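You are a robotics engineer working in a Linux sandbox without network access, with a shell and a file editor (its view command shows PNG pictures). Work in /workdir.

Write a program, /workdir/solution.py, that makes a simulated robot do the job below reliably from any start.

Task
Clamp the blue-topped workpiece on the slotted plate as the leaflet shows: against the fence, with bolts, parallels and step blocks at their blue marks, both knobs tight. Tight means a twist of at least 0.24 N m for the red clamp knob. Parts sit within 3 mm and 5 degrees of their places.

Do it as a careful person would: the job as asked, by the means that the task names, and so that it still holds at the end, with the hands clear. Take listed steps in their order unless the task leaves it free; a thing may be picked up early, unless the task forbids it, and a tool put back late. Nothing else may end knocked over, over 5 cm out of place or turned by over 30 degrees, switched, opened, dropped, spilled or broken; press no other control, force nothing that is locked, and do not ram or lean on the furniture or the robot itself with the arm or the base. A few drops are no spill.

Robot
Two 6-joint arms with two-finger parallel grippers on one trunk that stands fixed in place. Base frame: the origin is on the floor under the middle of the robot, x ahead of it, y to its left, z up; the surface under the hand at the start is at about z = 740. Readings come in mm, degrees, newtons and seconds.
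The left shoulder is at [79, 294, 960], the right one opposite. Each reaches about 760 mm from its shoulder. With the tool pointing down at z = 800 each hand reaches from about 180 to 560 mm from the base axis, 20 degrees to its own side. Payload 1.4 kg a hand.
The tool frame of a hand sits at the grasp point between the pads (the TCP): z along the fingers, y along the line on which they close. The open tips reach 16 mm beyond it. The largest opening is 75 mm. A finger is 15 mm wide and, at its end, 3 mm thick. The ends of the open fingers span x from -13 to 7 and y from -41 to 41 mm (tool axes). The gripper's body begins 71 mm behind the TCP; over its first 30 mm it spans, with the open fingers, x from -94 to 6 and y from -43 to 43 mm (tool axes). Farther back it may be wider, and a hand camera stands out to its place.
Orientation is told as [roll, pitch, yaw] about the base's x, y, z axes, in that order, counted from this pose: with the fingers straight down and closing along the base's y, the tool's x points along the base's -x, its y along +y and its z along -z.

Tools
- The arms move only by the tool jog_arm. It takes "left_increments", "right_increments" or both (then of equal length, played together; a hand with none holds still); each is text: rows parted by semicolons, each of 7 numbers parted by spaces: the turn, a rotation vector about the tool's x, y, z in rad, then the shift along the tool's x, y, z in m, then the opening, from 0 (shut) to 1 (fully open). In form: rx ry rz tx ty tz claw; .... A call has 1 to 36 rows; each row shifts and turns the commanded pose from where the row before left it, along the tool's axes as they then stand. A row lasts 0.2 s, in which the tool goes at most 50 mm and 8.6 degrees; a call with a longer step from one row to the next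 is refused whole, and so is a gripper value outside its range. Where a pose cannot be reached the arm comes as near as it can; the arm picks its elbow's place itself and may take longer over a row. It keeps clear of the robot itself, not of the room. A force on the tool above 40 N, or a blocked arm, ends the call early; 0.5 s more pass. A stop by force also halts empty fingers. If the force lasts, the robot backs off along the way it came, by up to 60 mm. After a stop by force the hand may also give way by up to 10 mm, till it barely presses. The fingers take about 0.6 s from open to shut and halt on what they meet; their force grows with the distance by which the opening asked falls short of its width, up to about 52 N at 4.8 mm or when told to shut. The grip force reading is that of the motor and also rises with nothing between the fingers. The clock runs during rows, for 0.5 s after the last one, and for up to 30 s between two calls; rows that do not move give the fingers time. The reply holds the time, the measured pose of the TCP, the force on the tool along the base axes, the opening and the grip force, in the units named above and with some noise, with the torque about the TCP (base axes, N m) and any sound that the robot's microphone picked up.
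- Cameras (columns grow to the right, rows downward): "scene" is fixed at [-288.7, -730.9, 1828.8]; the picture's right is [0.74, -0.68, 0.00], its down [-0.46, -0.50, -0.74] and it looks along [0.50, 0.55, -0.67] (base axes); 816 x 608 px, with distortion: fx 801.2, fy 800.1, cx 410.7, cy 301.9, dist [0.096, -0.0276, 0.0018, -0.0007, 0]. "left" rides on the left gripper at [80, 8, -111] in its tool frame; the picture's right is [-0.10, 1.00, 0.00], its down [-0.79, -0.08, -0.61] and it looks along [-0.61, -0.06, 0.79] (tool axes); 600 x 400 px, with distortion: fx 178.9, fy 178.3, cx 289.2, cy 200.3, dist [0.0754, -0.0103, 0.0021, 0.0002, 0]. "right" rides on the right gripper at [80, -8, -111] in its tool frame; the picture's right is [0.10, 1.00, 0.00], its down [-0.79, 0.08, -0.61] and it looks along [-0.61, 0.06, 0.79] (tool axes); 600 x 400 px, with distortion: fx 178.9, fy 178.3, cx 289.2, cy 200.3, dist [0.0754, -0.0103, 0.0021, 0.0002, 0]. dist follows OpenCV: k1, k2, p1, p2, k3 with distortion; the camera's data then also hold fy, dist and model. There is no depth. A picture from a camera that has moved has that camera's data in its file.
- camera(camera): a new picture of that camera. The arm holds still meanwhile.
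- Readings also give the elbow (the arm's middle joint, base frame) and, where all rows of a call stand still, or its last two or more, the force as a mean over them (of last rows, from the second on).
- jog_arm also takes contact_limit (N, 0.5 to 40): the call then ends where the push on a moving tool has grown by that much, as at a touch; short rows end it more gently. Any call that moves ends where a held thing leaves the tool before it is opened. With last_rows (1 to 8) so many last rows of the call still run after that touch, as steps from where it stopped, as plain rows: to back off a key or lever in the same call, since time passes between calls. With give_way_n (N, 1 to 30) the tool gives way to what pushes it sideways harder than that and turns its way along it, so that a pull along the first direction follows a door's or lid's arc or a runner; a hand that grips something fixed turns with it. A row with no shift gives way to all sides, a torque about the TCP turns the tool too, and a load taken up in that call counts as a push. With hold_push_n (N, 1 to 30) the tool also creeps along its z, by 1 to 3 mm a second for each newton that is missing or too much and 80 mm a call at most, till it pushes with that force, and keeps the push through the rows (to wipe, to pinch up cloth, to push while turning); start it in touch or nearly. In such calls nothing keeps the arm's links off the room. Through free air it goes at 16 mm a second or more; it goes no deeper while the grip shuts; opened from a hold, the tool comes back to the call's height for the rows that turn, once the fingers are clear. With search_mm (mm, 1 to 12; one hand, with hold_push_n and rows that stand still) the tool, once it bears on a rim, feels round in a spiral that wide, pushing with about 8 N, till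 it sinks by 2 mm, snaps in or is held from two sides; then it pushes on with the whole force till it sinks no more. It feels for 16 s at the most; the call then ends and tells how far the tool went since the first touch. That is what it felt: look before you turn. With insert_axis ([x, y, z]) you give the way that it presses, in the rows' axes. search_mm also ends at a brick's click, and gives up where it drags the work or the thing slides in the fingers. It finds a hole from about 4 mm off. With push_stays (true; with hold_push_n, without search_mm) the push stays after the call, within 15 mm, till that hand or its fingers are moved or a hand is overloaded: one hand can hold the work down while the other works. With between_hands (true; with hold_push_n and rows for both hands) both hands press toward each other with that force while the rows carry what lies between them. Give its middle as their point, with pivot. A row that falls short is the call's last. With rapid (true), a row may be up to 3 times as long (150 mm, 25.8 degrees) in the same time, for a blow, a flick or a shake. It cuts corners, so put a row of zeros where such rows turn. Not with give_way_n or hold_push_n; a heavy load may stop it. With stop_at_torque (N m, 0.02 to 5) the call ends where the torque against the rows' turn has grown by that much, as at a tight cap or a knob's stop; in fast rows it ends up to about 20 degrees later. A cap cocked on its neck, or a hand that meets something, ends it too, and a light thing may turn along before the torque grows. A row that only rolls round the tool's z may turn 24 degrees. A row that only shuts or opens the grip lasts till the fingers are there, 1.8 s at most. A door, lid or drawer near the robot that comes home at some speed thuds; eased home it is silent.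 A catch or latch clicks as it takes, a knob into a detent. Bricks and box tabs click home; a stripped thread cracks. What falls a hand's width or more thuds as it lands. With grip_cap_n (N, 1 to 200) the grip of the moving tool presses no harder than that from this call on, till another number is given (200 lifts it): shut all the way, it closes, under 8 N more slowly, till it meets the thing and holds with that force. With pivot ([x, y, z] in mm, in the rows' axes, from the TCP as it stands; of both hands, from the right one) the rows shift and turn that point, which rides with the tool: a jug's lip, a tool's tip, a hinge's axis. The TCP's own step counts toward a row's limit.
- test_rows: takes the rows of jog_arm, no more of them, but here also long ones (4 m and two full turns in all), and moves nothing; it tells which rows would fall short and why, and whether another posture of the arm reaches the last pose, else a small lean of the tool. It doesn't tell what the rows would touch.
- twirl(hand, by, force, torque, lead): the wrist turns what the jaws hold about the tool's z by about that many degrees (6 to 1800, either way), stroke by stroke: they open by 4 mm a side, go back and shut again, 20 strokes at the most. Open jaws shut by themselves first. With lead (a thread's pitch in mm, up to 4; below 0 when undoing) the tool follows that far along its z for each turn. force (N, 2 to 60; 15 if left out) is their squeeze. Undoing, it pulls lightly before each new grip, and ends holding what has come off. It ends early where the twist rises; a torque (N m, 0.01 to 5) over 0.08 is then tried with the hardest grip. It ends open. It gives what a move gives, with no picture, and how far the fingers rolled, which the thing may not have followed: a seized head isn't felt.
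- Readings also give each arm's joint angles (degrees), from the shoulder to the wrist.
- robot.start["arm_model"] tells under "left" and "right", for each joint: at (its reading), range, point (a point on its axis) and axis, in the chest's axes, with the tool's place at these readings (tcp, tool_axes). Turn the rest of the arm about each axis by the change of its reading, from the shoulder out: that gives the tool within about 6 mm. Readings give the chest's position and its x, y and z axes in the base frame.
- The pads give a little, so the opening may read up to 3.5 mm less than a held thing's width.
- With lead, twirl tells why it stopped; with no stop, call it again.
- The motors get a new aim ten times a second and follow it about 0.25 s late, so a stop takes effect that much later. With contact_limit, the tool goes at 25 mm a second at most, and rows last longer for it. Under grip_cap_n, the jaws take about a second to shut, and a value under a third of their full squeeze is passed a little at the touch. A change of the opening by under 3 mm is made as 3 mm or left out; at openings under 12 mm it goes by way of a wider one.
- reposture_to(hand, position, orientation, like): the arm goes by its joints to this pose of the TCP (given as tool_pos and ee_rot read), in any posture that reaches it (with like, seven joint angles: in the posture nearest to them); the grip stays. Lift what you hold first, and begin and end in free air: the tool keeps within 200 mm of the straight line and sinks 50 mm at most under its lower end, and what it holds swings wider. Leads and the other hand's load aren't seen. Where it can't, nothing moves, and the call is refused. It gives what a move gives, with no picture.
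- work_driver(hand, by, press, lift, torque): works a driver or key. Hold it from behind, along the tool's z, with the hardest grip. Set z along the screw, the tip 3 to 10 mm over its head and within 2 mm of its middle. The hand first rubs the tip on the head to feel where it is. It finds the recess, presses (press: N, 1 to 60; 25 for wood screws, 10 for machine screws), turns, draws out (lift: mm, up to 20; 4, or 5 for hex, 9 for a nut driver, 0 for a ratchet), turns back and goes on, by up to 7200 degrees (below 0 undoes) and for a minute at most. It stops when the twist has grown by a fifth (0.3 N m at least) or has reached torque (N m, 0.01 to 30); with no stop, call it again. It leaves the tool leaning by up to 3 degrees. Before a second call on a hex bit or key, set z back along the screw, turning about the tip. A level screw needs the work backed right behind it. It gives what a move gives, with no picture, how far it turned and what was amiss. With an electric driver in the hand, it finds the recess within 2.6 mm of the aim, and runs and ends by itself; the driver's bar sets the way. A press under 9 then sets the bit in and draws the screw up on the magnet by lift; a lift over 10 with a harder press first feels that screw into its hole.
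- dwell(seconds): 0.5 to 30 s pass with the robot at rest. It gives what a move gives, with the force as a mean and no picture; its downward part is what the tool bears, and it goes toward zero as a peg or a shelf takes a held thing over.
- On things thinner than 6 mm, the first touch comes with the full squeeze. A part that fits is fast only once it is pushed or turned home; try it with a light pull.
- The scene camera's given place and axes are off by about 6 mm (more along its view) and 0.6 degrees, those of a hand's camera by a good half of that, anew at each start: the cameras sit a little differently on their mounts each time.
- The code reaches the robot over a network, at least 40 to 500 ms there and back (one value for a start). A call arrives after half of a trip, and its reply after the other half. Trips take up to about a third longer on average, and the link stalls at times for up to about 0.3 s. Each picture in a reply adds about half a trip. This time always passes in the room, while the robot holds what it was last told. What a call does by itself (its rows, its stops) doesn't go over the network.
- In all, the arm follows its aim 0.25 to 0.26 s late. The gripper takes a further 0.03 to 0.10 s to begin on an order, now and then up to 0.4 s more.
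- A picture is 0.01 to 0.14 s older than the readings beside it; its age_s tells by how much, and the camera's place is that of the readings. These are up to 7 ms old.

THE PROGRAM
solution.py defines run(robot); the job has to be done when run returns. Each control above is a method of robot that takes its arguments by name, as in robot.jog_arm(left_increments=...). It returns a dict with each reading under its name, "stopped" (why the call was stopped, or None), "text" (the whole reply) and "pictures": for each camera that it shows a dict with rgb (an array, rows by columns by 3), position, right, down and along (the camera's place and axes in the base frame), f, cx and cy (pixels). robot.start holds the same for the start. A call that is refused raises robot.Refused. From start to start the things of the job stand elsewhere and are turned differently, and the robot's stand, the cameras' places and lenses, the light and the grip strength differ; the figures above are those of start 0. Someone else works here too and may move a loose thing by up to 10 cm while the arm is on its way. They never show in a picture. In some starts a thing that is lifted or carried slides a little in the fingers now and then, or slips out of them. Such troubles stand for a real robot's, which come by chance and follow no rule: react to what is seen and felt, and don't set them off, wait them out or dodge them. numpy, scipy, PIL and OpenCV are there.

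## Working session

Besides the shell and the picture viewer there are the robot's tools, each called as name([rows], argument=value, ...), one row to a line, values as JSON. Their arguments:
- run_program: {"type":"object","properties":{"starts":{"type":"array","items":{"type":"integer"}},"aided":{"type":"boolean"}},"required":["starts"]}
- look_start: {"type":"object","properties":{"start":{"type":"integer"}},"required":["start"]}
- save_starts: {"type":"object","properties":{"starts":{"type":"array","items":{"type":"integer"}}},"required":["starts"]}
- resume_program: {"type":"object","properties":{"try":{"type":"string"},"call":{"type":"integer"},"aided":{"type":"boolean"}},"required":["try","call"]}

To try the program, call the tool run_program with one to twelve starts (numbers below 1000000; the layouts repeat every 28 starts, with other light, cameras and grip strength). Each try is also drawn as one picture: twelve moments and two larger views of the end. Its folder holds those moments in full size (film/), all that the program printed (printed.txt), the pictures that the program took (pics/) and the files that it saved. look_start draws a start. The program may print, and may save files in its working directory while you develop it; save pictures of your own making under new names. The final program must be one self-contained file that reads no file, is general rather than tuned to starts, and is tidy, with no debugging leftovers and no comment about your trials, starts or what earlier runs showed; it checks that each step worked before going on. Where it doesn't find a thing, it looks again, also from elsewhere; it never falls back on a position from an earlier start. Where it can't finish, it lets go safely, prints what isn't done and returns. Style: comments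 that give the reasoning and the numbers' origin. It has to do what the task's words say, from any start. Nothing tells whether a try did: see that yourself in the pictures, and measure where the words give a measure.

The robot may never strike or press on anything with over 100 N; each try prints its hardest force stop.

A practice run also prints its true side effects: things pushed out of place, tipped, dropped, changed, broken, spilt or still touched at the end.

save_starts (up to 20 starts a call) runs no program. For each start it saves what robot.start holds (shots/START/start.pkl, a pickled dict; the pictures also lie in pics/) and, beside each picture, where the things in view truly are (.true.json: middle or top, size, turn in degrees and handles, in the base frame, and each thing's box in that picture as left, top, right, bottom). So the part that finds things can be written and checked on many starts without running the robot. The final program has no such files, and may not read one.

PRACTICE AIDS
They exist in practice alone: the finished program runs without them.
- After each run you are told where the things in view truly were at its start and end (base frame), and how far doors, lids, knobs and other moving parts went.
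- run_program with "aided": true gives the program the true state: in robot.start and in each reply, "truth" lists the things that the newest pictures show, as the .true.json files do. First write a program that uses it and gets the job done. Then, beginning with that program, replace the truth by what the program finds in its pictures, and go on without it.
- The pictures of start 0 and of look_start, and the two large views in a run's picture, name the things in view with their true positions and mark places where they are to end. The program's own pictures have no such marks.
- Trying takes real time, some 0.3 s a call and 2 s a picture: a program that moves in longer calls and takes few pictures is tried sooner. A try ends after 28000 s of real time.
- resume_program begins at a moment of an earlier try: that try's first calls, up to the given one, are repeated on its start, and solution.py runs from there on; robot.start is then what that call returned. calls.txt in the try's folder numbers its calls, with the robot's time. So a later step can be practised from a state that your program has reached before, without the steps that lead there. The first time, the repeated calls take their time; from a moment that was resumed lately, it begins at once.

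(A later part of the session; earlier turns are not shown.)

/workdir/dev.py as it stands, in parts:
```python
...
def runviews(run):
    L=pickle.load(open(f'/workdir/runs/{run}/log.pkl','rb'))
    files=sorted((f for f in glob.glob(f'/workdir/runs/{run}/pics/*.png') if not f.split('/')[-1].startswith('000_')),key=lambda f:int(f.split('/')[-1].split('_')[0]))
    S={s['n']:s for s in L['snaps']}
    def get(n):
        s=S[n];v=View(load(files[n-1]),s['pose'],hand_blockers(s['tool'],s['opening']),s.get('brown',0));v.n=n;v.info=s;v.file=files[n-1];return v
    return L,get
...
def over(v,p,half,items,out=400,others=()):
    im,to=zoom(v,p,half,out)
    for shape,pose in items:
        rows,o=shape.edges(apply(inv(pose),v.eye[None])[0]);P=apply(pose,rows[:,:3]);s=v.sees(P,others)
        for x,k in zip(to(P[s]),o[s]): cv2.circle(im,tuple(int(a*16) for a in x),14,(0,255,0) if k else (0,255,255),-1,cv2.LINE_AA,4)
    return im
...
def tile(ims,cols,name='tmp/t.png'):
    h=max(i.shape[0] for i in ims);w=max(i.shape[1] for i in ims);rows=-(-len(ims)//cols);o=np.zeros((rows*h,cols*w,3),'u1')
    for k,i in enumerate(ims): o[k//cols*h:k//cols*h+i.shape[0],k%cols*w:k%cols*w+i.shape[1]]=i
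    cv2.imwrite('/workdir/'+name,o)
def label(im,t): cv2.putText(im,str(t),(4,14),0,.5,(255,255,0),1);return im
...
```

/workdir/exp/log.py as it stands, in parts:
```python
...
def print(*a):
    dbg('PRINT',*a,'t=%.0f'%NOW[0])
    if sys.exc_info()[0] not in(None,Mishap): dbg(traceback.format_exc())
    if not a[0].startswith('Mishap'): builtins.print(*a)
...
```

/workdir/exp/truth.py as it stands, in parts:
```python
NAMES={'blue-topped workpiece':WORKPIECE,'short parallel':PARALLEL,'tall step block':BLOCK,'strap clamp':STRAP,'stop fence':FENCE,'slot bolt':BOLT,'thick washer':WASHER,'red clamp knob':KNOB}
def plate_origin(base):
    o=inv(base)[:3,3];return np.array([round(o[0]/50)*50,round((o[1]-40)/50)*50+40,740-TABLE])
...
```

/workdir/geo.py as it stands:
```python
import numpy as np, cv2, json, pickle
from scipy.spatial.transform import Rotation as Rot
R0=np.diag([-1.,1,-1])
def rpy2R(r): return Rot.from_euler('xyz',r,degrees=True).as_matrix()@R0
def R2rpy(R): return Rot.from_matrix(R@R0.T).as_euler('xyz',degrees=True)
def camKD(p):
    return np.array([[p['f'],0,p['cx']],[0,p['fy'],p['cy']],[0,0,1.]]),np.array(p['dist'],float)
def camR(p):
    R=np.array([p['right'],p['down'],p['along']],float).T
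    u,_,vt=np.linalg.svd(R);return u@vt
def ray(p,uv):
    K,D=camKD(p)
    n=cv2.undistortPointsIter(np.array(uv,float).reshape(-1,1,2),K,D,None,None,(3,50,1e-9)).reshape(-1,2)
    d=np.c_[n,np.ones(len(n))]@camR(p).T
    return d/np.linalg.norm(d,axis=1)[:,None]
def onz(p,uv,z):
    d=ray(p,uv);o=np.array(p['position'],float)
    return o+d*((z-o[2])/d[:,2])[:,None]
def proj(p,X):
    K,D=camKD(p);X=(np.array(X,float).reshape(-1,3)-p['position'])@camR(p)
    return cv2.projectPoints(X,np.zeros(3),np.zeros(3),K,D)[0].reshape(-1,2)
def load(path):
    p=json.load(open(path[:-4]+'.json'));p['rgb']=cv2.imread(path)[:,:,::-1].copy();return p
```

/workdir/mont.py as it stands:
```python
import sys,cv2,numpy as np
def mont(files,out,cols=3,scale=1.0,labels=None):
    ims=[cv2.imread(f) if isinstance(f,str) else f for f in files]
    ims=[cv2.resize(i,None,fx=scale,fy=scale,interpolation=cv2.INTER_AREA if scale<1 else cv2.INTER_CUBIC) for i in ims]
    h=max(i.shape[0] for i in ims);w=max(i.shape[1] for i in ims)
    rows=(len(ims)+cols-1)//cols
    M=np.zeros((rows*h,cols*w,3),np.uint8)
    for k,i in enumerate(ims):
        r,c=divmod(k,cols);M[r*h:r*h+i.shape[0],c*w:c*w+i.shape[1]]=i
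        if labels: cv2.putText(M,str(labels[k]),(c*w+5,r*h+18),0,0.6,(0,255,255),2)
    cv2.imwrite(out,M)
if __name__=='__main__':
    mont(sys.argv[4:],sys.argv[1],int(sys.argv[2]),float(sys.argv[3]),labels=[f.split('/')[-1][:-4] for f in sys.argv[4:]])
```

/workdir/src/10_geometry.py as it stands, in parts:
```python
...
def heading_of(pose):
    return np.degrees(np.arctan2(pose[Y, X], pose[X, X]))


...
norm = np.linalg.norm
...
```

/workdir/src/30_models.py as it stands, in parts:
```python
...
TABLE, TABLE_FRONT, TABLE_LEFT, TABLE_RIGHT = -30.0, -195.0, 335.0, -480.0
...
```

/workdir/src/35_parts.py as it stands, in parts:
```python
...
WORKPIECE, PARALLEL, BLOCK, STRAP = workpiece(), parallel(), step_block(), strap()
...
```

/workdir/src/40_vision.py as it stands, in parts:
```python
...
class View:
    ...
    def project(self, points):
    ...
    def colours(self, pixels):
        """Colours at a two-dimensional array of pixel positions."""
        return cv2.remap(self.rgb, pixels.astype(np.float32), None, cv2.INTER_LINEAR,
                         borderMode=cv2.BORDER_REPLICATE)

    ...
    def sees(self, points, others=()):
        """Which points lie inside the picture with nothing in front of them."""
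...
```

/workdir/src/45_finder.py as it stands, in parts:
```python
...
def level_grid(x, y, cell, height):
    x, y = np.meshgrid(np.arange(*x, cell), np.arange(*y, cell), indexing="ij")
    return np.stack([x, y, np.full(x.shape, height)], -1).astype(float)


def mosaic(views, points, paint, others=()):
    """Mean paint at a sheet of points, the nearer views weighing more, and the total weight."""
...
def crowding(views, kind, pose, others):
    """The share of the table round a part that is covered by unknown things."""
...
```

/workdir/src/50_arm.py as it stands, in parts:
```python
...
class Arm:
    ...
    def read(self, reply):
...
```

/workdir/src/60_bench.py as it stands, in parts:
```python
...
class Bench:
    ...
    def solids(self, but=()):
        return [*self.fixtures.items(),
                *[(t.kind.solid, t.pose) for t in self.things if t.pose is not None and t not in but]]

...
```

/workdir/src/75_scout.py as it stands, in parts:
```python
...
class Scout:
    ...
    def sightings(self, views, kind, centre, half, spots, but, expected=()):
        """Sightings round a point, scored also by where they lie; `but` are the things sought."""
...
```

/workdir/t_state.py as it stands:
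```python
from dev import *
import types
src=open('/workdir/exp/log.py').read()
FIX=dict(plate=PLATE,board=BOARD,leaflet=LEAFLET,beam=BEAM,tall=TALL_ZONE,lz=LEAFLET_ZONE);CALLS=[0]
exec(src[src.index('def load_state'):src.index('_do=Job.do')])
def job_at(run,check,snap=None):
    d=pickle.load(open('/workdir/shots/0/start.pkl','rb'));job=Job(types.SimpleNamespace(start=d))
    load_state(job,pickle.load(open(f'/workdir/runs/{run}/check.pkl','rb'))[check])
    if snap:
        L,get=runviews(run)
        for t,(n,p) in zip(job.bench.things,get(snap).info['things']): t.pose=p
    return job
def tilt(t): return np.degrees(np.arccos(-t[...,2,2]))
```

```bash
cd /workdir && cat exp/log.py; ls runs/048_start188 | head -20
```

```text
import pickle, builtins, time as _time, traceback, functools
_f=open('dbg.txt','w')
np.set_printoptions(precision=2,suppress=True,linewidth=220)
def dbg(*a): builtins.print(*a,file=_f,flush=True)
SNAPS=[];_n=[0];TRUTH={};CALLS=[0];NOW=[0.]
class Spy:
    """counts calls, keeps truth"""
    def __init__(s,r): s._r=r;s.start=r.start;s.Refused=r.Refused;s._note(r.start)
    def _note(s,rep):
        NOW[0]=rep.get('time_s',NOW[0])
        if rep.get('truth'): TRUTH['last']=rep['truth']
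        for t in rep.get('truth') or []: TRUTH[t['name'],tuple(t['centre'])]=t
    def __getattr__(s,n):
        if n.startswith('_'): raise AttributeError(n)
        f=getattr(s._r,n)
        def g(**kw):
            CALLS[0]+=1;rep=f(**kw);s._note(rep);return rep
        return g
_pic=Arm.picture
def _picture(self):
    _n[0]+=1;return _pic(self)
Arm.picture=_picture
_snap=Rig.snap;_PF=[None];_F=Fit.__init__
def _Fw(self,views,shape,*a,**k):
    _F(self,views,shape,*a,**k)
    if shape is PLATE_MARKS: _PF[0]=self
Fit.__init__=_Fw
def _snapw(self,arm,**kw):
    v=_snap(self,arm,**kw);v.n=_n[0];v.plate=_PF[0]
    SNAPS.append(dict(n=_n[0],call=CALLS[0],name=arm.name,pose=v.pose,tool=arm.tool,opening=arm.opening,base=arm.model.base(),q=arm.q,play=arm.play,locked=v.locked,hold=arm.hold,brown=arm.brown.copy(),load=arm.load and arm.load.kind.name,things=[(t.kind.name,t.pose) for t in self.bench.things],fixtures={n:self.bench.fixtures.get(s) for n,s in(('board',BOARD),('leaflet',LEAFLET))},truth=TRUTH.get('last')))
    dbg('    snap',_n[0],arm.name[0],'t=%.0f'%NOW[0],'plate n=%d s=%.2f'%(v.plate.count,v.plate.support),untwist(v.plate.pose).round(1) if v.locked else 'UNLOCKED')
    return v
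Rig.snap=_snapw
def dump(**kw): pickle.dump(dict(snaps=SNAPS,truth=[v for k,v in TRUTH.items() if k!='last'],**kw),open('log.pkl','wb'))
_send=Arm.send;_last=['']
_halt=Arm.halt
def _haltw(self,m):
    _last[0]=[l for l in self.reply['text'].split('\n') if not l.startswith(('left_','right_','time_s','chest')) and l.strip()];dbg('  !! HALT',m,self.q,_last[0]);return _halt(self,m)
Arm.halt=_haltw
def _sendw(self,commands,**kw):
    _from=self.command.copy()
    try: _send(self,commands,**kw)
    except Mishap as e: dbg('  !! MISHAP',e,self.q,'from',_from,'to',commands[-1],_last[0]);raise
    extra=[l for l in self.reply['text'].split('\n') if not l.startswith(('left_','right_','time_s','chest','left joints allow','right joints allow','stops so far')) and l.strip()]
    if extra or abs(self.q-commands[-1]).max()>4: dbg('  !! send',self.name,(self.q-commands[-1]),self.q,extra,self.reply[self.name+'_force'],'t=%.0f'%NOW[0])
Arm.send=_sendw
def P6(p): return 'None' if p is None else '(%.1f %.1f %.1f yaw %.1f tilt %.1f)'%(*p[:3,3],np.degrees(np.arctan2(p[1,0],p[0,0])),np.degrees(np.arccos(np.clip(p[2,2],-1,1))))
def vs_truth(rig,thing,pose=None):
    pose=thing.pose if pose is None else pose
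    if pose is None or 'last' not in TRUTH: return ''
    T=[t for t in true_things(TRUTH['last'],plate_origin(rig.arms[0].model.base())) if t.kind is thing.kind]
    if not T: return 'truth?'
    m=thing.kind.middle(pose);t=min(T,key=lambda t:norm(t.middle-m))
    return 'err %s yaw %.0f%s'%((m-t.middle).round(1),thing.kind.gap(t.pose,pose)[5],' T%d'%t.tilt if t.tilt else '')
_sightings=Scout.sightings
def _sightingsw(self,views,kind,*a,**k):
    S=_sightings(self,views,kind,*a,**k);dbg('   sightings',kind.name,[v.n for v in views][-3:],' | '.join('%.2f+%.2f %s'%(s.contrast,s.fit.support,s.middle.round()) for s in S[:4]));return S
Scout.sightings=_sightingsw
_inspect=Scout.inspect
def _inspectw(self,t,*a):
    _inspect(self,t,*a);dbg('  inspect',t.kind.name,P6(t.pose),vs_truth(self.rig,t),'cpu %.0f'%_time.process_time())
Scout.inspect=_inspectw
LOGQ=[]
def _wrap(cls,name,after,before=None):
    f=getattr(cls,name)
    def g(self,*a,**k):
        if before: before(self,*a,**k)
        r=f(self,*a,**k);after(self,r,*a,**k);return r
    setattr(cls,name,g)
_wrap(Arm,'send',lambda s,r,*a,**k:LOGQ.append((NOW[0],s.side,*s.command,*s.q,*s.reply[s.name+'_force'],*s.reply[s.name+'_wrist_torque'],s.opening,s.reply[s.name+'_gripper_force'],*s.bias,*s.lead)))
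SYNC=[]
_wrap(Arm,'synchronise',lambda s,r:SYNC.append((NOW[0],s.side,*s.command,*s._q0,*s.q)),lambda s:setattr(s,'_q0',s.q))
_c0=[0]
def _b(s,*a,**k): _c0[0]=CALLS[0]
_wrap(Arm,'settle',lambda s,r,goal,slack,point,*a,**k:dbg('     settle',CALLS[0]-_c0[0],s.miss(goal,point),a),_b)
_wrap(Arm,'grip',lambda s,r,o:dbg('     grip %.1f -> %.1f'%(o,s.opening)))
def _tb(s,t,*a,**k): s._p=t.pose
_wrap(Handler,'track',lambda s,r,t,*a:dbg('   track',t.kind.name,P6(t.pose),'moved',t.kind.gap(s._p,t.pose).round(1),vs_truth(s.rig,t)),_tb)
_S=Sighting.__init__
def _Sw(self,views,*a,**k):
    _S(self,views,*a,**k)
    if len(views)==1 and sys._getframe(1).f_code.co_name=='track': dbg('     sight c=%.2f s=%.2f n=%d'%(self.contrast,self.fit.support,self.fit.count))
import sys
Sighting.__init__=_Sw
_wrap(Handler,'fit_load',lambda s,f,arm,v,*sp:(lambda g:dbg('     load s=%.2f n=%d'%(f.support,f.count),untwist(inv(arm.tool)@f.pose@inv(arm.hold)).round(1),'d2=%.0f'%(g@f.information@g)))(untwist(inv(arm.tool@arm.hold)@f.pose)))
_wrap(Handler,'see_load',lambda s,r,arm,**k:dbg('   see_load','SLID' if r else '',P6(arm.tool@arm.hold),vs_truth(s.rig,arm.load,arm.tool@arm.hold)))
_wrap(Handler,'feel_load',lambda s,r,arm,pose,*a,**k:dbg('  feel_load',P6(arm.tool@arm.hold),vs_truth(s.rig,arm.load,arm.tool@arm.hold)))
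_wrap(Handler,'approach',lambda s,r,arm,pose,*a,**k:dbg('  approach ->%.1f'%s.height(arm,pose),P6(arm.tool@arm.hold),'F',arm.reply[arm.name+'_force']))
def _pk(s,t,m):
    tl=m.start@inv(m.hold);dbg(' pick',t.kind.name,m.arm.name,'cost %.1f w %.0f'%(m.cost,m.width),'tilt %.0f'%np.degrees(np.arccos(-tl[2,2])),'q',m.arm.joints(tl).round(),'hold',untwist(m.hold).round(),'to',P6(m.end))
_wrap(Handler,'straddle',lambda *a:None,_pk)
_wrap(Handler,'push',lambda s,r,arm,*a,**k:dbg('  push short',r.round(1),P6(arm.tool@arm.hold)))
_wrap(Scout,'review',lambda s,r,T,*a,**k:[dbg('  review',t.kind.name,P6(t.pose),vs_truth(s.rig,t)) for t in T])
_wrap(Job,'do',lambda s,r,kind,end,*a:dbg('DONE',kind.name,end,(kind,end) in s.placed and P6(s.placed[kind,end].pose),'call',CALLS[0],'t=%.0f cpu %.0f'%(NOW[0],_time.process_time())),lambda s,kind,end,*a:dbg('STEP',kind.name,end))
_wrap(Handler,'touch_down',lambda s,r,arm,pose,*a:dbg('  touch_down off %.1f'%r,P6(arm.tool@arm.hold),'aim',P6(pose)))
_wrap(Winder,'swing',lambda s,r,a,b,free=False,corrected=False:free or dbg('   wind %d'%b,'miss',s.arm.miss(s.tool(b),Handler.PAD_MIDDLE).round(1),'F',s.arm.reply[s.arm.name+'_force'],'T',s.arm.reply[s.arm.name+'_wrist_torque'],'w',s.arm.opening))
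def print(*a):
    dbg('PRINT',*a,'t=%.0f'%NOW[0])
    if sys.exc_info()[0] not in(None,Mishap): dbg(traceback.format_exc())
    if not a[0].startswith('Mishap'): builtins.print(*a)
CHECK={};RESUME=None
FIX=dict(plate=PLATE,board=BOARD,leaflet=LEAFLET,beam=BEAM,tall=TALL_ZONE,lz=LEAFLET_ZONE);FIXN={v:k for k,v in FIX.items()}
def save_state(job,name):
    b=job.bench
    CHECK[name]=dict(call=CALLS[0],n=_n[0],arms=[dict({k:v for k,v in vars(a).items() if k in('q','play','command','lead','bias','claw','brown','width')},state=a.model.state,cov=a.model.covariance) for a in job.rig.arms],
      things=[t.pose for t in b.things],placed={(k.name,e):b.things.index(t) for (k,e),t in job.placed.items()},litter=np.packbits(b.litter),fixtures={FIXN[s]:p for s,p in b.fixtures.items() if s in FIXN},zones={FIXN[s]:p for s,p in b.zones.items() if s in FIXN})
    CHECK[name]=pickle.loads(pickle.dumps(CHECK[name]));pickle.dump(CHECK,open('check.pkl','wb'))
def load_state(job,S):
    b=job.bench;K={k.name:k for k in Bench.PARTS}
    for a,s in zip(job.rig.arms,S['arms']):
        a.model.state=s.pop('state');a.model.covariance=s.pop('cov');vars(a).update(s)
    for t,p in zip(b.things,S['things']): t.pose=p
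    job.placed.update({(K[k],e):b.things[i] for (k,e),i in S['placed'].items()})
    b.litter=np.unpackbits(S['litter'])[:b.litter.size].reshape(b.litter.shape)>0
    b.fixtures={FIX[k]:p for k,p in S['fixtures'].items()};b.zones={FIX[k]:p for k,p in S['zones'].items()};b.begun=True;CALLS[0]=S['call']
    for k,e,g,_ in job.steps():
        if (k,e) not in job.placed: break
        job.placed[k,e].goal=g;job.placed[k,e].last_known=job.placed[k,e].pose
_do=Job.do
def _dow(self,kind,end,*a):
    save_state(self,'%s%d'%(kind.name,end));_do(self,kind,end,*a);save_state(self,'last')
Job.do=_dow
def run(robot):
    job=Job(Spy(robot))
    if RESUME: load_state(job,pickle.loads(RESUME));job.scout.survey=lambda:None
    try: job.run()
    except Exception: dbg(traceback.format_exc());builtins.print(traceback.format_exc()[-100:])
    finally: dump(q=np.array(LOGQ),sync=np.array(SYNC))
calls.txt
check.pkl
dbg.txt
film
film.png
log.pkl
pics
printed.txt
solution.py
```

```bash
cd /workdir && export OMP_NUM_THREADS=1 && grep -nE "sightings parallel|STEP|PRINT|inspect parallel" runs/048_start188/dbg.txt | sed -n 1,60p | cut -c1-200; python - <<'E'
from t_state import *
job=job_at('048_start193','parallel1',103) 
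L,get=runviews('048_start193')
views=[get(103),get(104)]
th=[t for t in job.bench.things if t.kind is PARALLEL]
for t in th: print(t.middle)
t=min(th,key=lambda t:norm(t.middle-[-24,299,-22]))
S=job.scout.sightings(views,PARALLEL,t.middle,35,2,[t],[t.pose])
for s in S: print(s.middle,s.contrast,s.fit.support,s.score)
E
```

```text
29:   sightings parallel [24, 25, 26] 0.89+0.66 [ 57. 235. -23.] | 0.63+0.57 [-65. 234. -22.] | 0.72+0.10 [-197.   -3.  -25.] | 0.61+0.03 [-199. -187.  -27.]
37:STEP bolt 1
90:STEP bolt -1
147:STEP fence 0
209:STEP parallel -1
212:   sightings parallel [68, 69] 0.32+0.27 [-65. 234. -22.]
213:  inspect parallel None  cpu 50
216:   sightings parallel [70, 71] -0.00+0.00 [-65. 234. -22.]
217:  inspect parallel None  cpu 52
221:   sightings parallel [72, 73, 74] 0.40+0.27 [-152.  274.  -23.] | 0.55+0.54 [-174.  348.  -24.] | 0.33+0.08 [-187.   68.  -23.] | -0.04+0.19 [-8. 73.  8.]
225:   sightings parallel [75, 76, 77] 0.40+0.07 [-182.   78.  -22.] | -0.00+0.22 [-49.  76.   8.] | 0.05+0.20 [-64.  76.   8.] | 0.38+0.23 [-201.  245.  -26.]
236:   sightings parallel [85, 86, 87] 0.59+0.36 [-160.  266.  -22.] | 0.55+0.02 [-194. -261.  -25.] | 0.60+0.32 [ 141. -487.  -23.] | 0.46+0.02 [-194. -234.  -26.]
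239:   sightings parallel [88, 89] 0.52+0.59 [-159.  265.  -23.]
240:  inspect parallel None  cpu 65
254:   sightings parallel [100, 101, 102] 0.65+0.01 [-199. -277.  -26.] | 0.49+0.01 [-199. -227.  -26.] | 0.48+0.02 [-200. -203.  -27.] | 0.49+0.36 [ 187. -168.  -23.]
255:PRINT Mishap: a parallel was not found. t=549
258:   sightings parallel [103, 104] -0.00+0.00 [-65. 234. -22.]
259:  inspect parallel None  cpu 74
263:   sightings parallel [105, 106, 107] -0.00+0.21 [-24.  74.   8.] | 0.60+0.41 [-217.   71.  -26.] | -0.02+0.19 [-57.  84.   8.] | 0.05+0.18 [-62.  74.   8.]
267:   sightings parallel [108, 109, 110] 0.34+0.40 [-159.  266.  -22.] | -0.01+0.23 [-54.  77.   8.] | 0.08+0.19 [-6. 74.  8.] | 0.09+0.18 [-62.  82.   8.]
278:   sightings parallel [118, 119, 120] 0.49+0.31 [-152.  273.  -22.] | 0.55+0.02 [-195. -280.  -25.] | 0.59+0.34 [ 141. -486.  -22.] | -0.06+0.68 [ 102. -485.  -20.]
281:   sightings parallel [121, 122] 0.57+0.47 [-150.  272.  -25.]
282:  inspect parallel None  cpu 90
296:   sightings parallel [133, 134, 135] 0.49+0.36 [ 187. -168.  -22.] | 0.41+0.24 [-150.  274.  -21.] | 0.63+0.02 [-198. -277.  -25.] | 0.49+0.01 [-198. -237.  -26.]
299:   sightings parallel [136, 137] 0.07+0.27 [ 186. -158.  -24.]
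300:  inspect parallel None  cpu 98
301:PRINT Mishap: a parallel was not found. t=724
304:   sightings parallel [138, 139] -0.00+0.00 [-65. 234. -22.]
305:  inspect parallel None  cpu 100
309:   sightings parallel [140, 141, 142] 0.06+0.23 [-176.  287.  -19.] | -0.01+0.22 [-24.  73.   8.] | 0.62+0.38 [-217.   71.  -26.] | 0.11+0.19 [-61.  82.   8.]
313:   sightings parallel [143, 144, 145] 0.34+0.35 [-153.  273.  -22.] | 0.41+0.14 [-197.  321.  -24.] | -0.01+0.20 [-50.  71.   8.] | 0.03+0.17 [-58.  76.   8.]
324:   sightings parallel [153, 154, 155] 0.48+0.31 [-151.  275.  -22.] | 0.57+0.01 [-194. -277.  -25.] | 0.58+0.51 [ 113. -489.  -21.] | 0.62+0.36 [ 141. -486.  -22.]
327:   sightings parallel [156, 157] 0.53+0.47 [-159.  265.  -22.]
328:  inspect parallel None  cpu 115
342:   sightings parallel [168, 169, 170] 0.49+0.36 [ 187. -168.  -22.] | 0.64+0.02 [-198. -281.  -25.] | 0.32+0.03 [-200. -121.  -27.] | 0.03+0.20 [ 4. -6.  8.]
343:PRINT Mishap: a parallel was not found. t=886
346:   sightings parallel [171, 172] -0.00+0.00 [-65. 234. -22.]
347:  inspect parallel None  cpu 124
351:   sightings parallel [173, 174, 175] 0.35+0.14 [ 31. 155.   7.] | -0.07+0.30 [-85.  64. -19.] | 0.00+0.19 [-2. 81.  8.] | 0.62+0.03 [-194.  278.  -26.]
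355:   sightings parallel [176, 177, 178] 0.34+0.35 [-153.  272.  -22.] | 0.63+0.86 [-200.  118.  -25.] | -0.01+0.17 [-54.  75.   8.] | 0.03+0.13 [-55.  83.   8.]
366:   sightings parallel [186, 187, 188] 0.45+0.28 [-146.  279.  -22.] | 0.63+0.34 [ 141. -486.  -22.] | 0.55+0.02 [-194. -264.  -25.] | -0.07+0.68 [ 102. -486.  -21.]
369:   sightings parallel [189, 190] 0.47+0.39 [-152.  272.  -22.]
370:  inspect parallel None  cpu 139
384:   sightings parallel [201, 202, 203] 0.49+0.38 [ 187. -167.  -22.] | 0.30+0.25 [-146.  279.  -22.] | 0.63+0.02 [-198. -277.  -26.] | 0.41+0.29 [189.  77. -23.]
387:   sightings parallel [204, 205] 0.26+0.43 [ 195. -157.  -25.]
388:  inspect parallel None  cpu 148
389:PRINT Mishap: a parallel was not found. t=1064
392:   sightings parallel [206, 207] -0.00+0.00 [-65. 234. -22.]
393:  inspect parallel None  cpu 150
397:   sightings parallel [208, 209, 210] 0.06+0.24 [-176.  284.  -19.] | 0.61+0.39 [-216.   71.  -26.] | 0.05+0.17 [-62.  79.   8.] | 0.01+0.17 [-25.  72.   8.]
401:   sightings parallel [211, 212, 213] 0.33+0.35 [-154.  272.  -22.] | 0.72+0.18 [-192.  122.  -24.] | 0.41+0.16 [-197.  321.  -24.] | -0.01+0.20 [-50.  68.   8.]
412:   sightings parallel [221, 222, 223] 0.48+0.32 [-153.  272.  -22.] | 0.61+0.03 [-194. -269.  -25.] | 0.65+0.34 [ 141. -486.  -23.] | -0.10+0.66 [ 102. -486.  -21.]
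415:   sightings parallel [224, 225] 0.44+0.56 [-159.  265.  -23.] | 0.40+0.37 [-146.  278.  -23.]
416:  inspect parallel None  cpu 164
430:   sightings parallel [236, 237, 238] 0.48+0.37 [ 187. -168.  -22.] | 0.66+0.01 [-198. -278.  -25.] | 0.48+0.02 [-199. -205.  -27.] | 0.31+0.02 [-199. -121.  -26.]
433:   sightings parallel [239, 240] 0.26+0.42 [ 195. -157.  -24.]
434:  inspect parallel None  cpu 171
435:PRINT Mishap: a parallel was not found. t=1232
438:   sightings parallel [241, 242] -0.00+0.00 [-65. 234. -22.]
439:  inspect parallel None  cpu 173
[-12.29 -20.28   7.99]
[-23.26 308.22 -21.69]
[-23.39 298.87 -22.52] 0.83050776 0.5309185518479728 1.361426307127514
[-24.63 277.04 -22.65] 0.54940933 0.3618728175438713 0.9112821474350761
[-21.85 322.38 -22.61] 0.5214584 0.3313458395271866 0.6930345084384604
```

```bash
cd /workdir && export OMP_NUM_THREADS=1 && python - <<'E'
from t_state import *
job=job_at('048_start188','parallel-1',88) 
L,get=runviews('048_start188')
views=[get(88),get(89)]
th=[t for t in job.bench.things if t.kind is PARALLEL]
for t in th: print(t.middle)
t=min(th,key=lambda t:norm(t.middle-[-160,266,-22]))
S=job.scout.sightings(views,PARALLEL,t.middle,35,2,[t],[t.pose])
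others=job.bench.solids([t])
for s in S: print(s.middle,heading_of(s.pose),s.contrast,s.fit.support,s.score,crowding(s.views,PARALLEL,s.pose,others))
s=S[0]
ims=[over(v,s.middle,80,[(PARALLEL.solid,s.pose)]) for v in views]
reach=PARALLEL.solid.radius+14
points = level_grid((-reach, reach), (-reach, reach), 1, TABLE) + s.middle * [1, 1, 0]
covered, weight = mosaic(s.views, points, not_table, [*others, (PARALLEL.solid, s.pose)])
ims.append(cv2.resize(np.uint8(np.dstack([covered,covered,np.where(weight>0,covered,0.5)])*255)[::-1,::-1],(400,400),interpolation=0))
tile(ims,3)
E
```

```text
[ 56.86 234.81 -22.98]
[-159.62  266.11  -22.33]
[-159.48  264.59  -22.92] 134.20745232678738 0.5153867 0.5855701508069243 0.6950659652634206 0.4529454430868459
```

View /workdir/tmp/t.png

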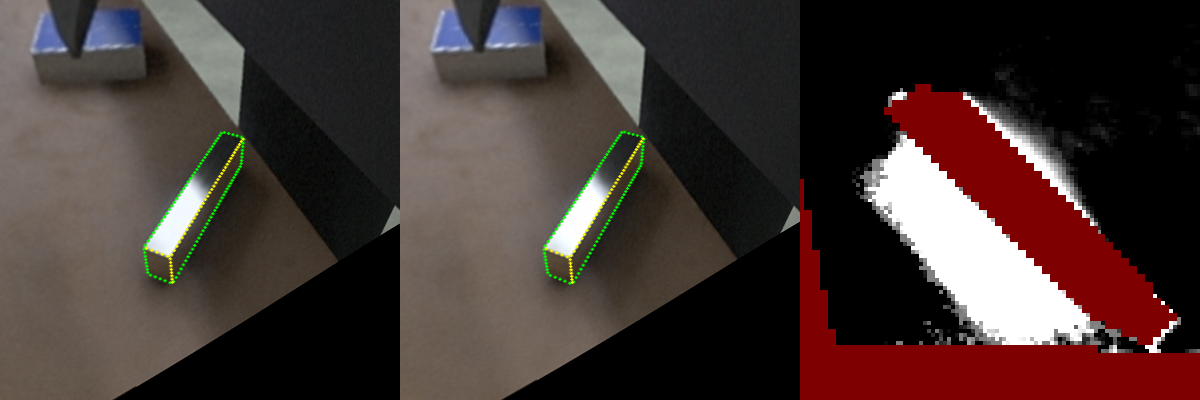

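```bash
cd /workdir && export OMP_NUM_THREADS=1 && cat exp/truth.py | head -40; ls shots | wc -l; ls t_*.py; python - <<'E'
import glob,json,numpy as np
P=[]
for d in glob.glob('shots/*'):
    T=json.load(open(glob.glob(d+'/pics/*scene.true.json')[0]))
    T=T if isinstance(T,list) else T.get('things',T)
    pl=[t for t in T if 'plate' in t['name']]
    if not pl: continue
    c=np.array(pl[0].get('centre'))
    for t in T:
        if 'centre' in t: P.append((t['name'],*(np.array(t['centre'])-c)[:2]))
import collections
D=collections.defaultdict(list)
for n,x,y in P: D[n].append((x,y))
for n,v in D.items(): v=np.array(v);print(n,len(v),v.min(0).round(),v.max(0).round())
E
```

```text
NAMES={'blue-topped workpiece':WORKPIECE,'short parallel':PARALLEL,'tall step block':BLOCK,'strap clamp':STRAP,'stop fence':FENCE,'slot bolt':BOLT,'thick washer':WASHER,'red clamp knob':KNOB}
def plate_origin(base):
    o=inv(base)[:3,3];return np.array([round(o[0]/50)*50,round((o[1]-40)/50)*50+40,740-TABLE])
def true_things(truth,origin):
    out=[]
    for t in truth:
        if t['name'] in NAMES:
            k=NAMES[t['name']];th=Thing(k,shift(*(np.array(t['centre'])-origin))@turn(Z,t['yaw'])@shift(*-k.solid.middle));th.tilt=t.get('tilt',0);out.append(th)
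    return out
40
t_a.py
t_alias.py
t_asg.py
t_asg2.py
t_beam.py
t_bolt.py
t_close.py
t_crowd.py
t_edge.py
t_edge2.py
t_ent.py
t_far.py
t_far2.py
t_far3.py
t_far4.py
t_find.py
t_fing.py
t_fing2.py
t_fric.py
t_inplace.py
t_insp.py
t_knob.py
t_load.py
t_loose.py
t_one.py
t_org.py
t_plan.py
t_rests.py
t_rev.py
t_shows.py
t_slide.py
t_state.py
```

```bash
cd /workdir && export OMP_NUM_THREADS=1 && python - <<'E'
from dev import *
import collections
exec(open('exp/truth.py').read())
D=collections.defaultdict(list)
for r in sorted(glob.glob('runs/04[1268]_start*')):
    try: L=pickle.load(open(r+'/log.pkl','rb'))
    except Exception as e: continue
    o=plate_origin(L['snaps'][5]['base'])
    for t in L['truth']:
        if t['name'] in NAMES and t['centre'][2]>700: D[t['name']].append(np.array(t['centre'])-o)
for n,v in D.items(): v=np.array(v);print(n,len(v),v.min(0).round(),v.max(0).round())
E
cat src/85_handler.py
```

```text
stop fence 1297 [-144. -350.  -23.] [187. 202.  62.]
blue-topped workpiece 855 [-173.   -7.  -20.] [  1. 332.  89.]
slot bolt 2855 [-110. -336.    9.] [188. 215.  71.]
short parallel 2036 [-162. -150.  -25.] [121. 335.  87.]
tall step block 2547 [-142. -179.  -18.] [301. 315. 116.]
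strap clamp 2856 [-134.  -60.  -25.] [180. 335.  98.]
thick washer 2159 [ -73. -334.  -11.] [39. 49. 94.]
red clamp knob 5029 [-195. -404.  -20.] [129. 253. 107.]


# ---------------------------------------------------------------- handling parts

def in_slot(kind, pose):
    """Whether a bolt's head is under the lips of the middle slot."""
    return (kind is BOLT and pose is not None and pose[Z, Z] > 0.95
            and (abs(pose[:3, 3] - [0, 0, SLOT_FLOOR]) < [8, LAND_END + 10, 6]).all())


class Handler:
    """Takes parts up and sets them down, and checks each move in the hand's camera."""

    PAD_MIDDLE = np.array([0, 0, 8.0])
    HELD = 0.2  # the share of its outline that a held part shows at least
    # Where a part catches on a rim, it is tried at these offsets (mm) along and across the
    # camera's line of sight; along it, the picture tells least.
    OFFSETS = [(0, 0), (0, 0), (1, 0), (-1, 0), (0, 0.8), (0, -0.8), (2, 0), (-2, 0)]

    def __init__(self, rig, scout):
        self.rig, self.scout, self.bench = rig, scout, rig.bench

    def track(self, thing, arm, sideways=2.0, height=0.3):
        """Renew a thing's pose from where the hand is; Mishap if it has gone."""
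        view, kind = self.rig.snap(arm), thing.kind
        # With the plate out of sight, the calibration errs by some 0.5 % of the distance from it.
        drift = 0 if view.locked else norm(thing.middle[:2]) / 200
        doubt = flat_doubt(thing.pose, np.hypot(sideways, drift), 2, np.hypot(height, drift))
        sighting = Sighting([view], kind, thing.pose, doubt, self.bench.solids([thing]))
        if sighting.fit.count < 15:
            return  # it is out of sight, so the fingers will have to tell
        # A part scores 0.6 even in a poor picture, and bare table next to nothing.
        if sighting.contrast + sighting.fit.support < max(0.55 - 0.1 * len(thing.not_at), 0.3):
            thing.not_at.append(thing.pose)
            # At first it has most likely been moved; after that, the view may be to blame.
            raise (arm.fail if thing.not_at[1:] else Mishap)(f"a {kind.name} is not where it was expected")
        thing.pose = thing.last_known = sighting.pose

    def fit_load(self, arm, view, slide, sideways):
        """Fit the load in a picture. Its weight may have drawn it down by about `slide`."""
        down = np.r_[-arm.tool[Z, :3] * [1, 0, 1], 0, 0, 0]
        spread = np.c_[np.diag([sideways, 0.4, 0.5, 1, 1 + slide / 4, 1.5]), slide * down]
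        pad = shift(*self.PAD_MIDDLE)
        basis = jacobian(lambda x: pad @ twist(spread @ x) @ inv(pad) @ arm.hold, np.zeros(7))
        return Fit([view], arm.load.kind.solid, arm.tool @ arm.hold, basis, self.bench.solids())

    def see_load(self, arm, fresh=False):
        """Check how the load sits in the fingers; returns whether it has slid.

        One picture tells little about depth, so a hold that still fits is left as it is.
        """
        view, kind = self.rig.snap(arm), arm.load.kind
        fit, loose = self.fit_load(arm, view, 0, 0.7), self.fit_load(arm, view, 3, 2 if fresh else 0.7)
        if loose.support * loose.count > 1.12 * fit.support * fit.count + 4:
            fit = loose
        if fit.support < self.HELD:
            raise Mishap(f"a {kind.name} does not sit in the fingers as it should")
        gap = untwist(inv(arm.tool @ arm.hold) @ fit.pose)
        slid = gap @ fit.information @ gap > 25
        if fresh or slid:
            arm.hold = inv(arm.tool) @ fit.pose
        return slid

    def feel_load(self, arm, pose, doubt):
        """The load bears on what would carry it at `pose`. With its height known to within
        `doubt`, one picture tells its place, and so the hold, much better."""
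        kind, view = arm.load.kind, self.rig.snap(arm)
        guess = arm.tool @ arm.hold
        error = kind.solid.lowest(pose) - kind.solid.lowest(guess)
        error -= np.clip(error, -doubt, doubt)
        # The error lies mostly along the line of sight, unless that is nearly level.
        sight = unit(kind.middle(guess) - view.eye)
        guess = shift(*error * sight[:2] * sight[Z] / max(sight[Z] ** 2, 0.25), error) @ guess
        fit = Fit([view], kind.solid, guess, flat_doubt(guess, 1.5, 1, 0.15, 0.4), self.bench.solids())
        if fit.support > self.HELD:
            arm.hold = inv(arm.tool) @ fit.pose

    def headroom(self, arm, tool, relief):
        """How far the hand and its load must rise from `tool` to clear all that lies round."""
        heights = np.arange(20, 90, 5)
        tools = raised(tool, heights)
        clear = self.rig.room(arm, relief, tools, 8) >= 12
        reach = np.isfinite(comfort(arm.joints(tools), 2))
        return heights[reach & clear].min(initial=heights[reach].max(initial=35))

    def opening_for(self, thing, tool, width):
        """The opening that leaves the fingers most room, inside and outside."""
        skin = apply(inv(tool) @ thing.pose, thing.kind.skin)
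        width = 2 * abs(skin[on_finger(skin, 1), Y]).max(initial=width / 2)
        openings = np.minimum(width + np.array([6, 8, 10, 13, 16]), MAX_OPENING)
        outside = self.bench.relief([thing]).hand_room(np.repeat(tool[None], 5, 0), openings, 0.3)
        return openings[np.minimum(outside + 1, (openings - width) / 2).argmax()]

    def straddle(self, thing, move):
        """Bring the open fingers down on both sides of a thing; returns the tool's aim."""
        arm, kind = move.arm, thing.kind
        grasp = inv(thing.pose) @ move.start @ inv(move.hold)  # the tool's pose in the part's frame
        tool = thing.pose @ grasp
        arm.grip(self.opening_for(thing, tool, move.width))
        height = self.headroom(arm, tool, self.bench.relief(floor=CRUISE))
        self.rig.travel(arm, arm.joints(raised(tool, height)))
        self.track(thing, arm)
        # The last look is taken with the fingertips just above the part.
        tip = apply(tool, np.array([[0, 0, FINGER_TIP]]))[0, Z]
        above = np.clip(apply(thing.pose, kind.solid.corners)[:, Z].max() + 6 - tip, 10, height)
        arm.line(raised(thing.pose @ grasp, above), 8)
        self.track(thing, arm)
        tool = thing.pose @ grasp
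        sideways = np.clip((arm.opening - move.width) / 6, 0.7, 1.3)
        arm.settle(raised(tool, above), [sideways, sideways, 3, 1.5, 1.5, 1.5], self.PAD_MIDDLE)
        arm.line(raised(tool, 1), 5, free=False)
        slack = np.array([1.2, 1.2, 0.7, 1.5, 1.5, 1.5]) + stretch(arm.q) * np.array([0.6, 0.6, 1.5, 0, 0, 0])
        arm.settle(tool, slack, self.PAD_MIDDLE)
        if (short := -arm.miss(tool, self.PAD_MIDDLE)[Z]) > 2:
            arm.sink(self.PAD_MIDDLE, short - 2, 2)
        if arm.miss(tool, self.PAD_MIDDLE)[Z] < -2.5:
            raise arm.fail(f"the fingers did not get down round a {kind.name}")
        return tool

    def close(self, thing, move):
        move.arm.grip(0)
        if not -4.5 < move.arm.opening - move.width < 2.5:
            raise move.arm.fail(f"the fingers missed a {thing.kind.name}")

    def grasp(self, thing, move):
        arm, tool = move.arm, self.straddle(thing, move)
        # Closing squares the part to the pads and centres it; along them it stays where it was.
        slip = untwist(inv(arm.tool) @ tool) * [1, 0, 1, 0, 1, 0]
        self.close(thing, move)
        arm.load, arm.hold, arm.width = thing, twist(slip) @ move.hold, move.width
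        thing.pose = None

    def lift(self, arm):
        """Go up until the hand and its load are clear: straight, if the arm can."""
        height = self.headroom(arm, arm.tool, self.bench.relief(floor=CRUISE))
        if joint_room(arm.joints(raised(arm.tool, np.linspace(0, height, 6)))).min() > 0.5:
            arm.line(raised(arm.tool, height), 7, free=False)
        else:
            arm.sink(self.PAD_MIDDLE, -height, 0)

    def carry(self, arm, pose):
        """Bring the load to a clear height over a pose."""
        for _ in range(3):
            tool = pose @ inv(arm.hold)
            if np.isinf(comfort(arm.joints(tool), 2)):
                raise Mishap(f"the {arm.name} arm cannot bring a {arm.load.kind.name} there")
            self.rig.travel(arm, arm.joints(raised(tool, self.headroom(arm, tool, self.bench.relief()))))
            if not self.see_load(arm):
                break
        if self.bench.relief().hand_room((pose @ inv(arm.hold))[None], arm.opening + 6, -0.5) < 0:
            raise Mishap(f"a {arm.load.kind.name} has slid too far in the fingers")

    def height(self, arm, pose):
        """How far the load is above a pose."""
        return (arm.tool @ arm.hold - pose)[Z, 3]

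    def approach(self, arm, pose, least, most, slack=0.4, lean=1.0):
        """Line the load up above a pose, then let it sink to between `least` and `most` below it.

        A plain move ends up to 3 mm off, so it aims higher than the trims, which must not let
        the load touch either.
        """
        arm.line(arm.up_the_arc(pose @ inv(arm.hold), arm.hold[:3, 3], 6), 6)
        if (height := self.height(arm, pose)) < 2.5:
            arm.sink(arm.hold[:3, 3], height - 2.5, -2)
        for leeway in (1, 1.4, 1.8):
            self.see_load(arm)
            point, tool = arm.hold[:3, 3], pose @ inv(arm.hold)
            hover, sideways = arm.up_the_arc(tool, point, 4.3), leeway * slack
            if arm.settle(hover, [sideways, sideways, 2.2, lean, lean, leeway], point, on_arc=True):
                break
        arm.sink(point, self.height(arm, pose) + least, most - least)

    def push(self, arm, pose):
        """Press the load straight towards a pose; returns by how much it stays short.

        The arm is so soft that 10 mm make only 2 N sideways and 5 N downward.
        """
        tool = pose @ inv(arm.hold)
        arm.line(tool, 3, free=False)
        return arm.miss(tool, arm.hold[:3, 3])[:3]

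    def insert(self, arm, mouth, depth):
        """Lower the load by `depth` into its hole or onto its bolt, which it meets at `mouth`."""
        self.carry(arm, mouth)
        sight = unit(arm.tool @ arm.model.mount()[:, 2] * [1, 1, 0, 0])[:3]
        for offset in np.array(self.OFFSETS) @ [sight, np.cross([0, 0, 1], sight)]:
            pose = shift(*offset) @ mouth
            self.approach(arm, pose, 1.5, 3.5)
            # Sinking on aslant would jam it; now that it is guided, a straight push will do.
            self.push(arm, raised(pose, -8))
            if self.height(arm, pose) < -2:
                self.push(arm, raised(pose, -depth - 4))
                if self.height(arm, pose) < -0.6 * depth:
                    return
            self.feel_load(arm, mouth, 1)
        raise arm.fail(f"a {arm.load.kind.name} would not go in")

    def lower(self, arm, pose):
        """Press the load lightly down to a pose, and check that it has got there."""
        for press in (3, 7):
            self.push(arm, raised(pose, -press))
            if self.height(arm, pose) < 3:
                return
        raise arm.fail(f"a {arm.load.kind.name} does not go all the way down")

    def touch_down(self, arm, pose, slack):
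        """Stand the load, which is above it, on a flat support; returns how far off it lands."""
        self.approach(arm, pose, -1, 4, slack, 1.8)
        if self.height(arm, pose) > 4.5:  # all it might meet is 9 mm high or more
            raise arm.fail(f"a {arm.load.kind.name} met something before it was down")
        self.feel_load(arm, pose, 0)
        return norm((arm.tool @ arm.hold - pose)[:2, 3])

    def put(self, arm, pose):
        """Stand the load at a pose, lifting it again as long as it lands too far off."""
        for allowed in (0.9, 1.1, 1.3, 1.5):
            if self.touch_down(arm, pose, 0.5) < allowed:
                return

    def let_go(self, arm, pose):
        """Let go of the load, which then rests at about `pose`, and lift the hand off it."""
        arm.relax()
        thing = arm.load
        thing.pose = arm.tool @ arm.hold
        arm.grip(self.opening_for(thing, arm.tool, arm.width))
        arm.load = None
        thing.pose = thing.last_known = shift(*(thing.pose - pose)[:2, 3]) @ pose
        self.lift(arm)

    def release(self, arm, pose):
        """Let go of the load and see where it has come to rest."""
        thing = arm.load
        self.let_go(arm, pose)
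        self.track(thing, arm, 1.5, 0.15)

    def fetch(self, thing, target):
        """Take a thing in a grasp that suits the stop that `target()` makes; returns the move."""
        for _ in range(6):
            self.scout.locate(thing)
            stop = target()
            move = plan(self.rig, thing, stop)
            self.grasp(thing, move)
            self.lift(move.arm)
            self.see_load(move.arm, fresh=True)
            if move.target is stop:
                return move
            self.carry(move.arm, move.end)
            self.touch_down(move.arm, move.end, 1.5)
            level = thing.kind.levelled(move.end)[0]
            self.release(move.arm, raised(level, TABLE - thing.kind.solid.lowest(level)))
        raise Mishap(f"a {thing.kind.name} could not be brought into a fit grasp")

    def set_aside(self, arm):
        """Put the load down on a free spot of the table, however it sits in the fingers."""
        thing, relief = arm.load, self.bench.relief()
        self.lift(arm)
        spots = table_spots(self.rig, thing.kind, arm.tool[:3, 3])
        poses = np.array([shift(*spot) @ turn(Z, heading) @ rest @ same for spot in spots
                          for heading in range(0, 360, 30) for rest in thing.kind.rests
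                          for same in thing.kind.symmetry])
        tools = poses @ inv(arm.hold)
        cost = comfort(arm.joints(tools)) + 6 * tools[:, Z, Z] - poses[:, Z, Z]
        best = np.argsort(cost)[:min(60, np.isfinite(cost).sum())]
        if not len(best):
            raise Mishap(f"there is nowhere to put a {thing.kind.name} down")
        # If it has slid up between the fingers, it must be let go just above the table.
        gaps = np.arange(0, 40, 2)
        room = np.array([relief.hand_room(raised(tools[best], gap), arm.opening + 6) for gap in gaps])
        lowest = np.where(room.max(0) > 1, gaps[(room > 1).argmax(0)], 99)
        choice = (cost[best] + lowest).argmin()
        tool = raised(tools[best[choice]], lowest[choice])
        self.rig.travel(arm, arm.joints(raised(tool, self.headroom(arm, tool, relief))))
        self.rig.snap(arm)
        arm.line(raised(tool, -1), 5, free=False)
        self.let_go(arm, poses[best[choice]])

    def recover(self):
        """After a mishap: empty the hands safely and take them clear."""
        for arm in self.rig.arms:
            if arm.load:
                arm.grip(0)
                pose = arm.tool @ arm.hold
                if arm.opening < 2.5:
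                    arm.load.pose = arm.load.last_known = pose  # the search begins where it fell
                    arm.load = None
                elif in_slot(arm.load.kind, pose):
                    self.let_go(arm, pose)
                else:
                    self.set_aside(arm)
            elif arm.claw == 0:
                arm.grip(arm.opening + 10)
            if abs(arm.q - PARKED).max() > 10:
                self.lift(arm)

    def withdraw(self):
        """End with empty hands, well clear of the work."""
        for _ in range(3):
            with contextlib.suppress(Mishap):
                self.recover()
                for arm in self.rig.arms:
                    self.rig.travel(arm, PARKED)
                return
```

```bash
cd /workdir && export OMP_NUM_THREADS=1 && python - <<'E'
from dev import *
ims=[]
for r in ['048_start188','048_start193','048_start164','048_start174']:
    L,get=runviews(r)
    V=[get(s['n']) for s in L['snaps'][:28]]
    P=level_grid((-240,340),(-540,420),2,TABLE)
    tot=np.zeros(P.shape);W=np.zeros(P.shape[:2])
    for v in V:
        d=norm(P-v.eye,axis=-1);ok=v.sees(P.reshape(-1,3),[]).reshape(d.shape)&(d<480);w=ok*(200/d)**6
        tot+=w[...,None]*v.colours(v.project(P));W+=w
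    im=(255*((tot/(W[...,None]+1e-9)).clip(0,255)/255)**.75).astype('u1')[::-1,::-1,::-1].copy()
    f=lambda x,y:(int((420-y)/2),int((340-x)/2))
    cv2.rectangle(im,f(330,TABLE_LEFT),f(TABLE_FRONT,TABLE_RIGHT),(0,255,0),1)
    ims.append(label(im,r))
tile(ims,2)
E
```

```text
(no output)
```

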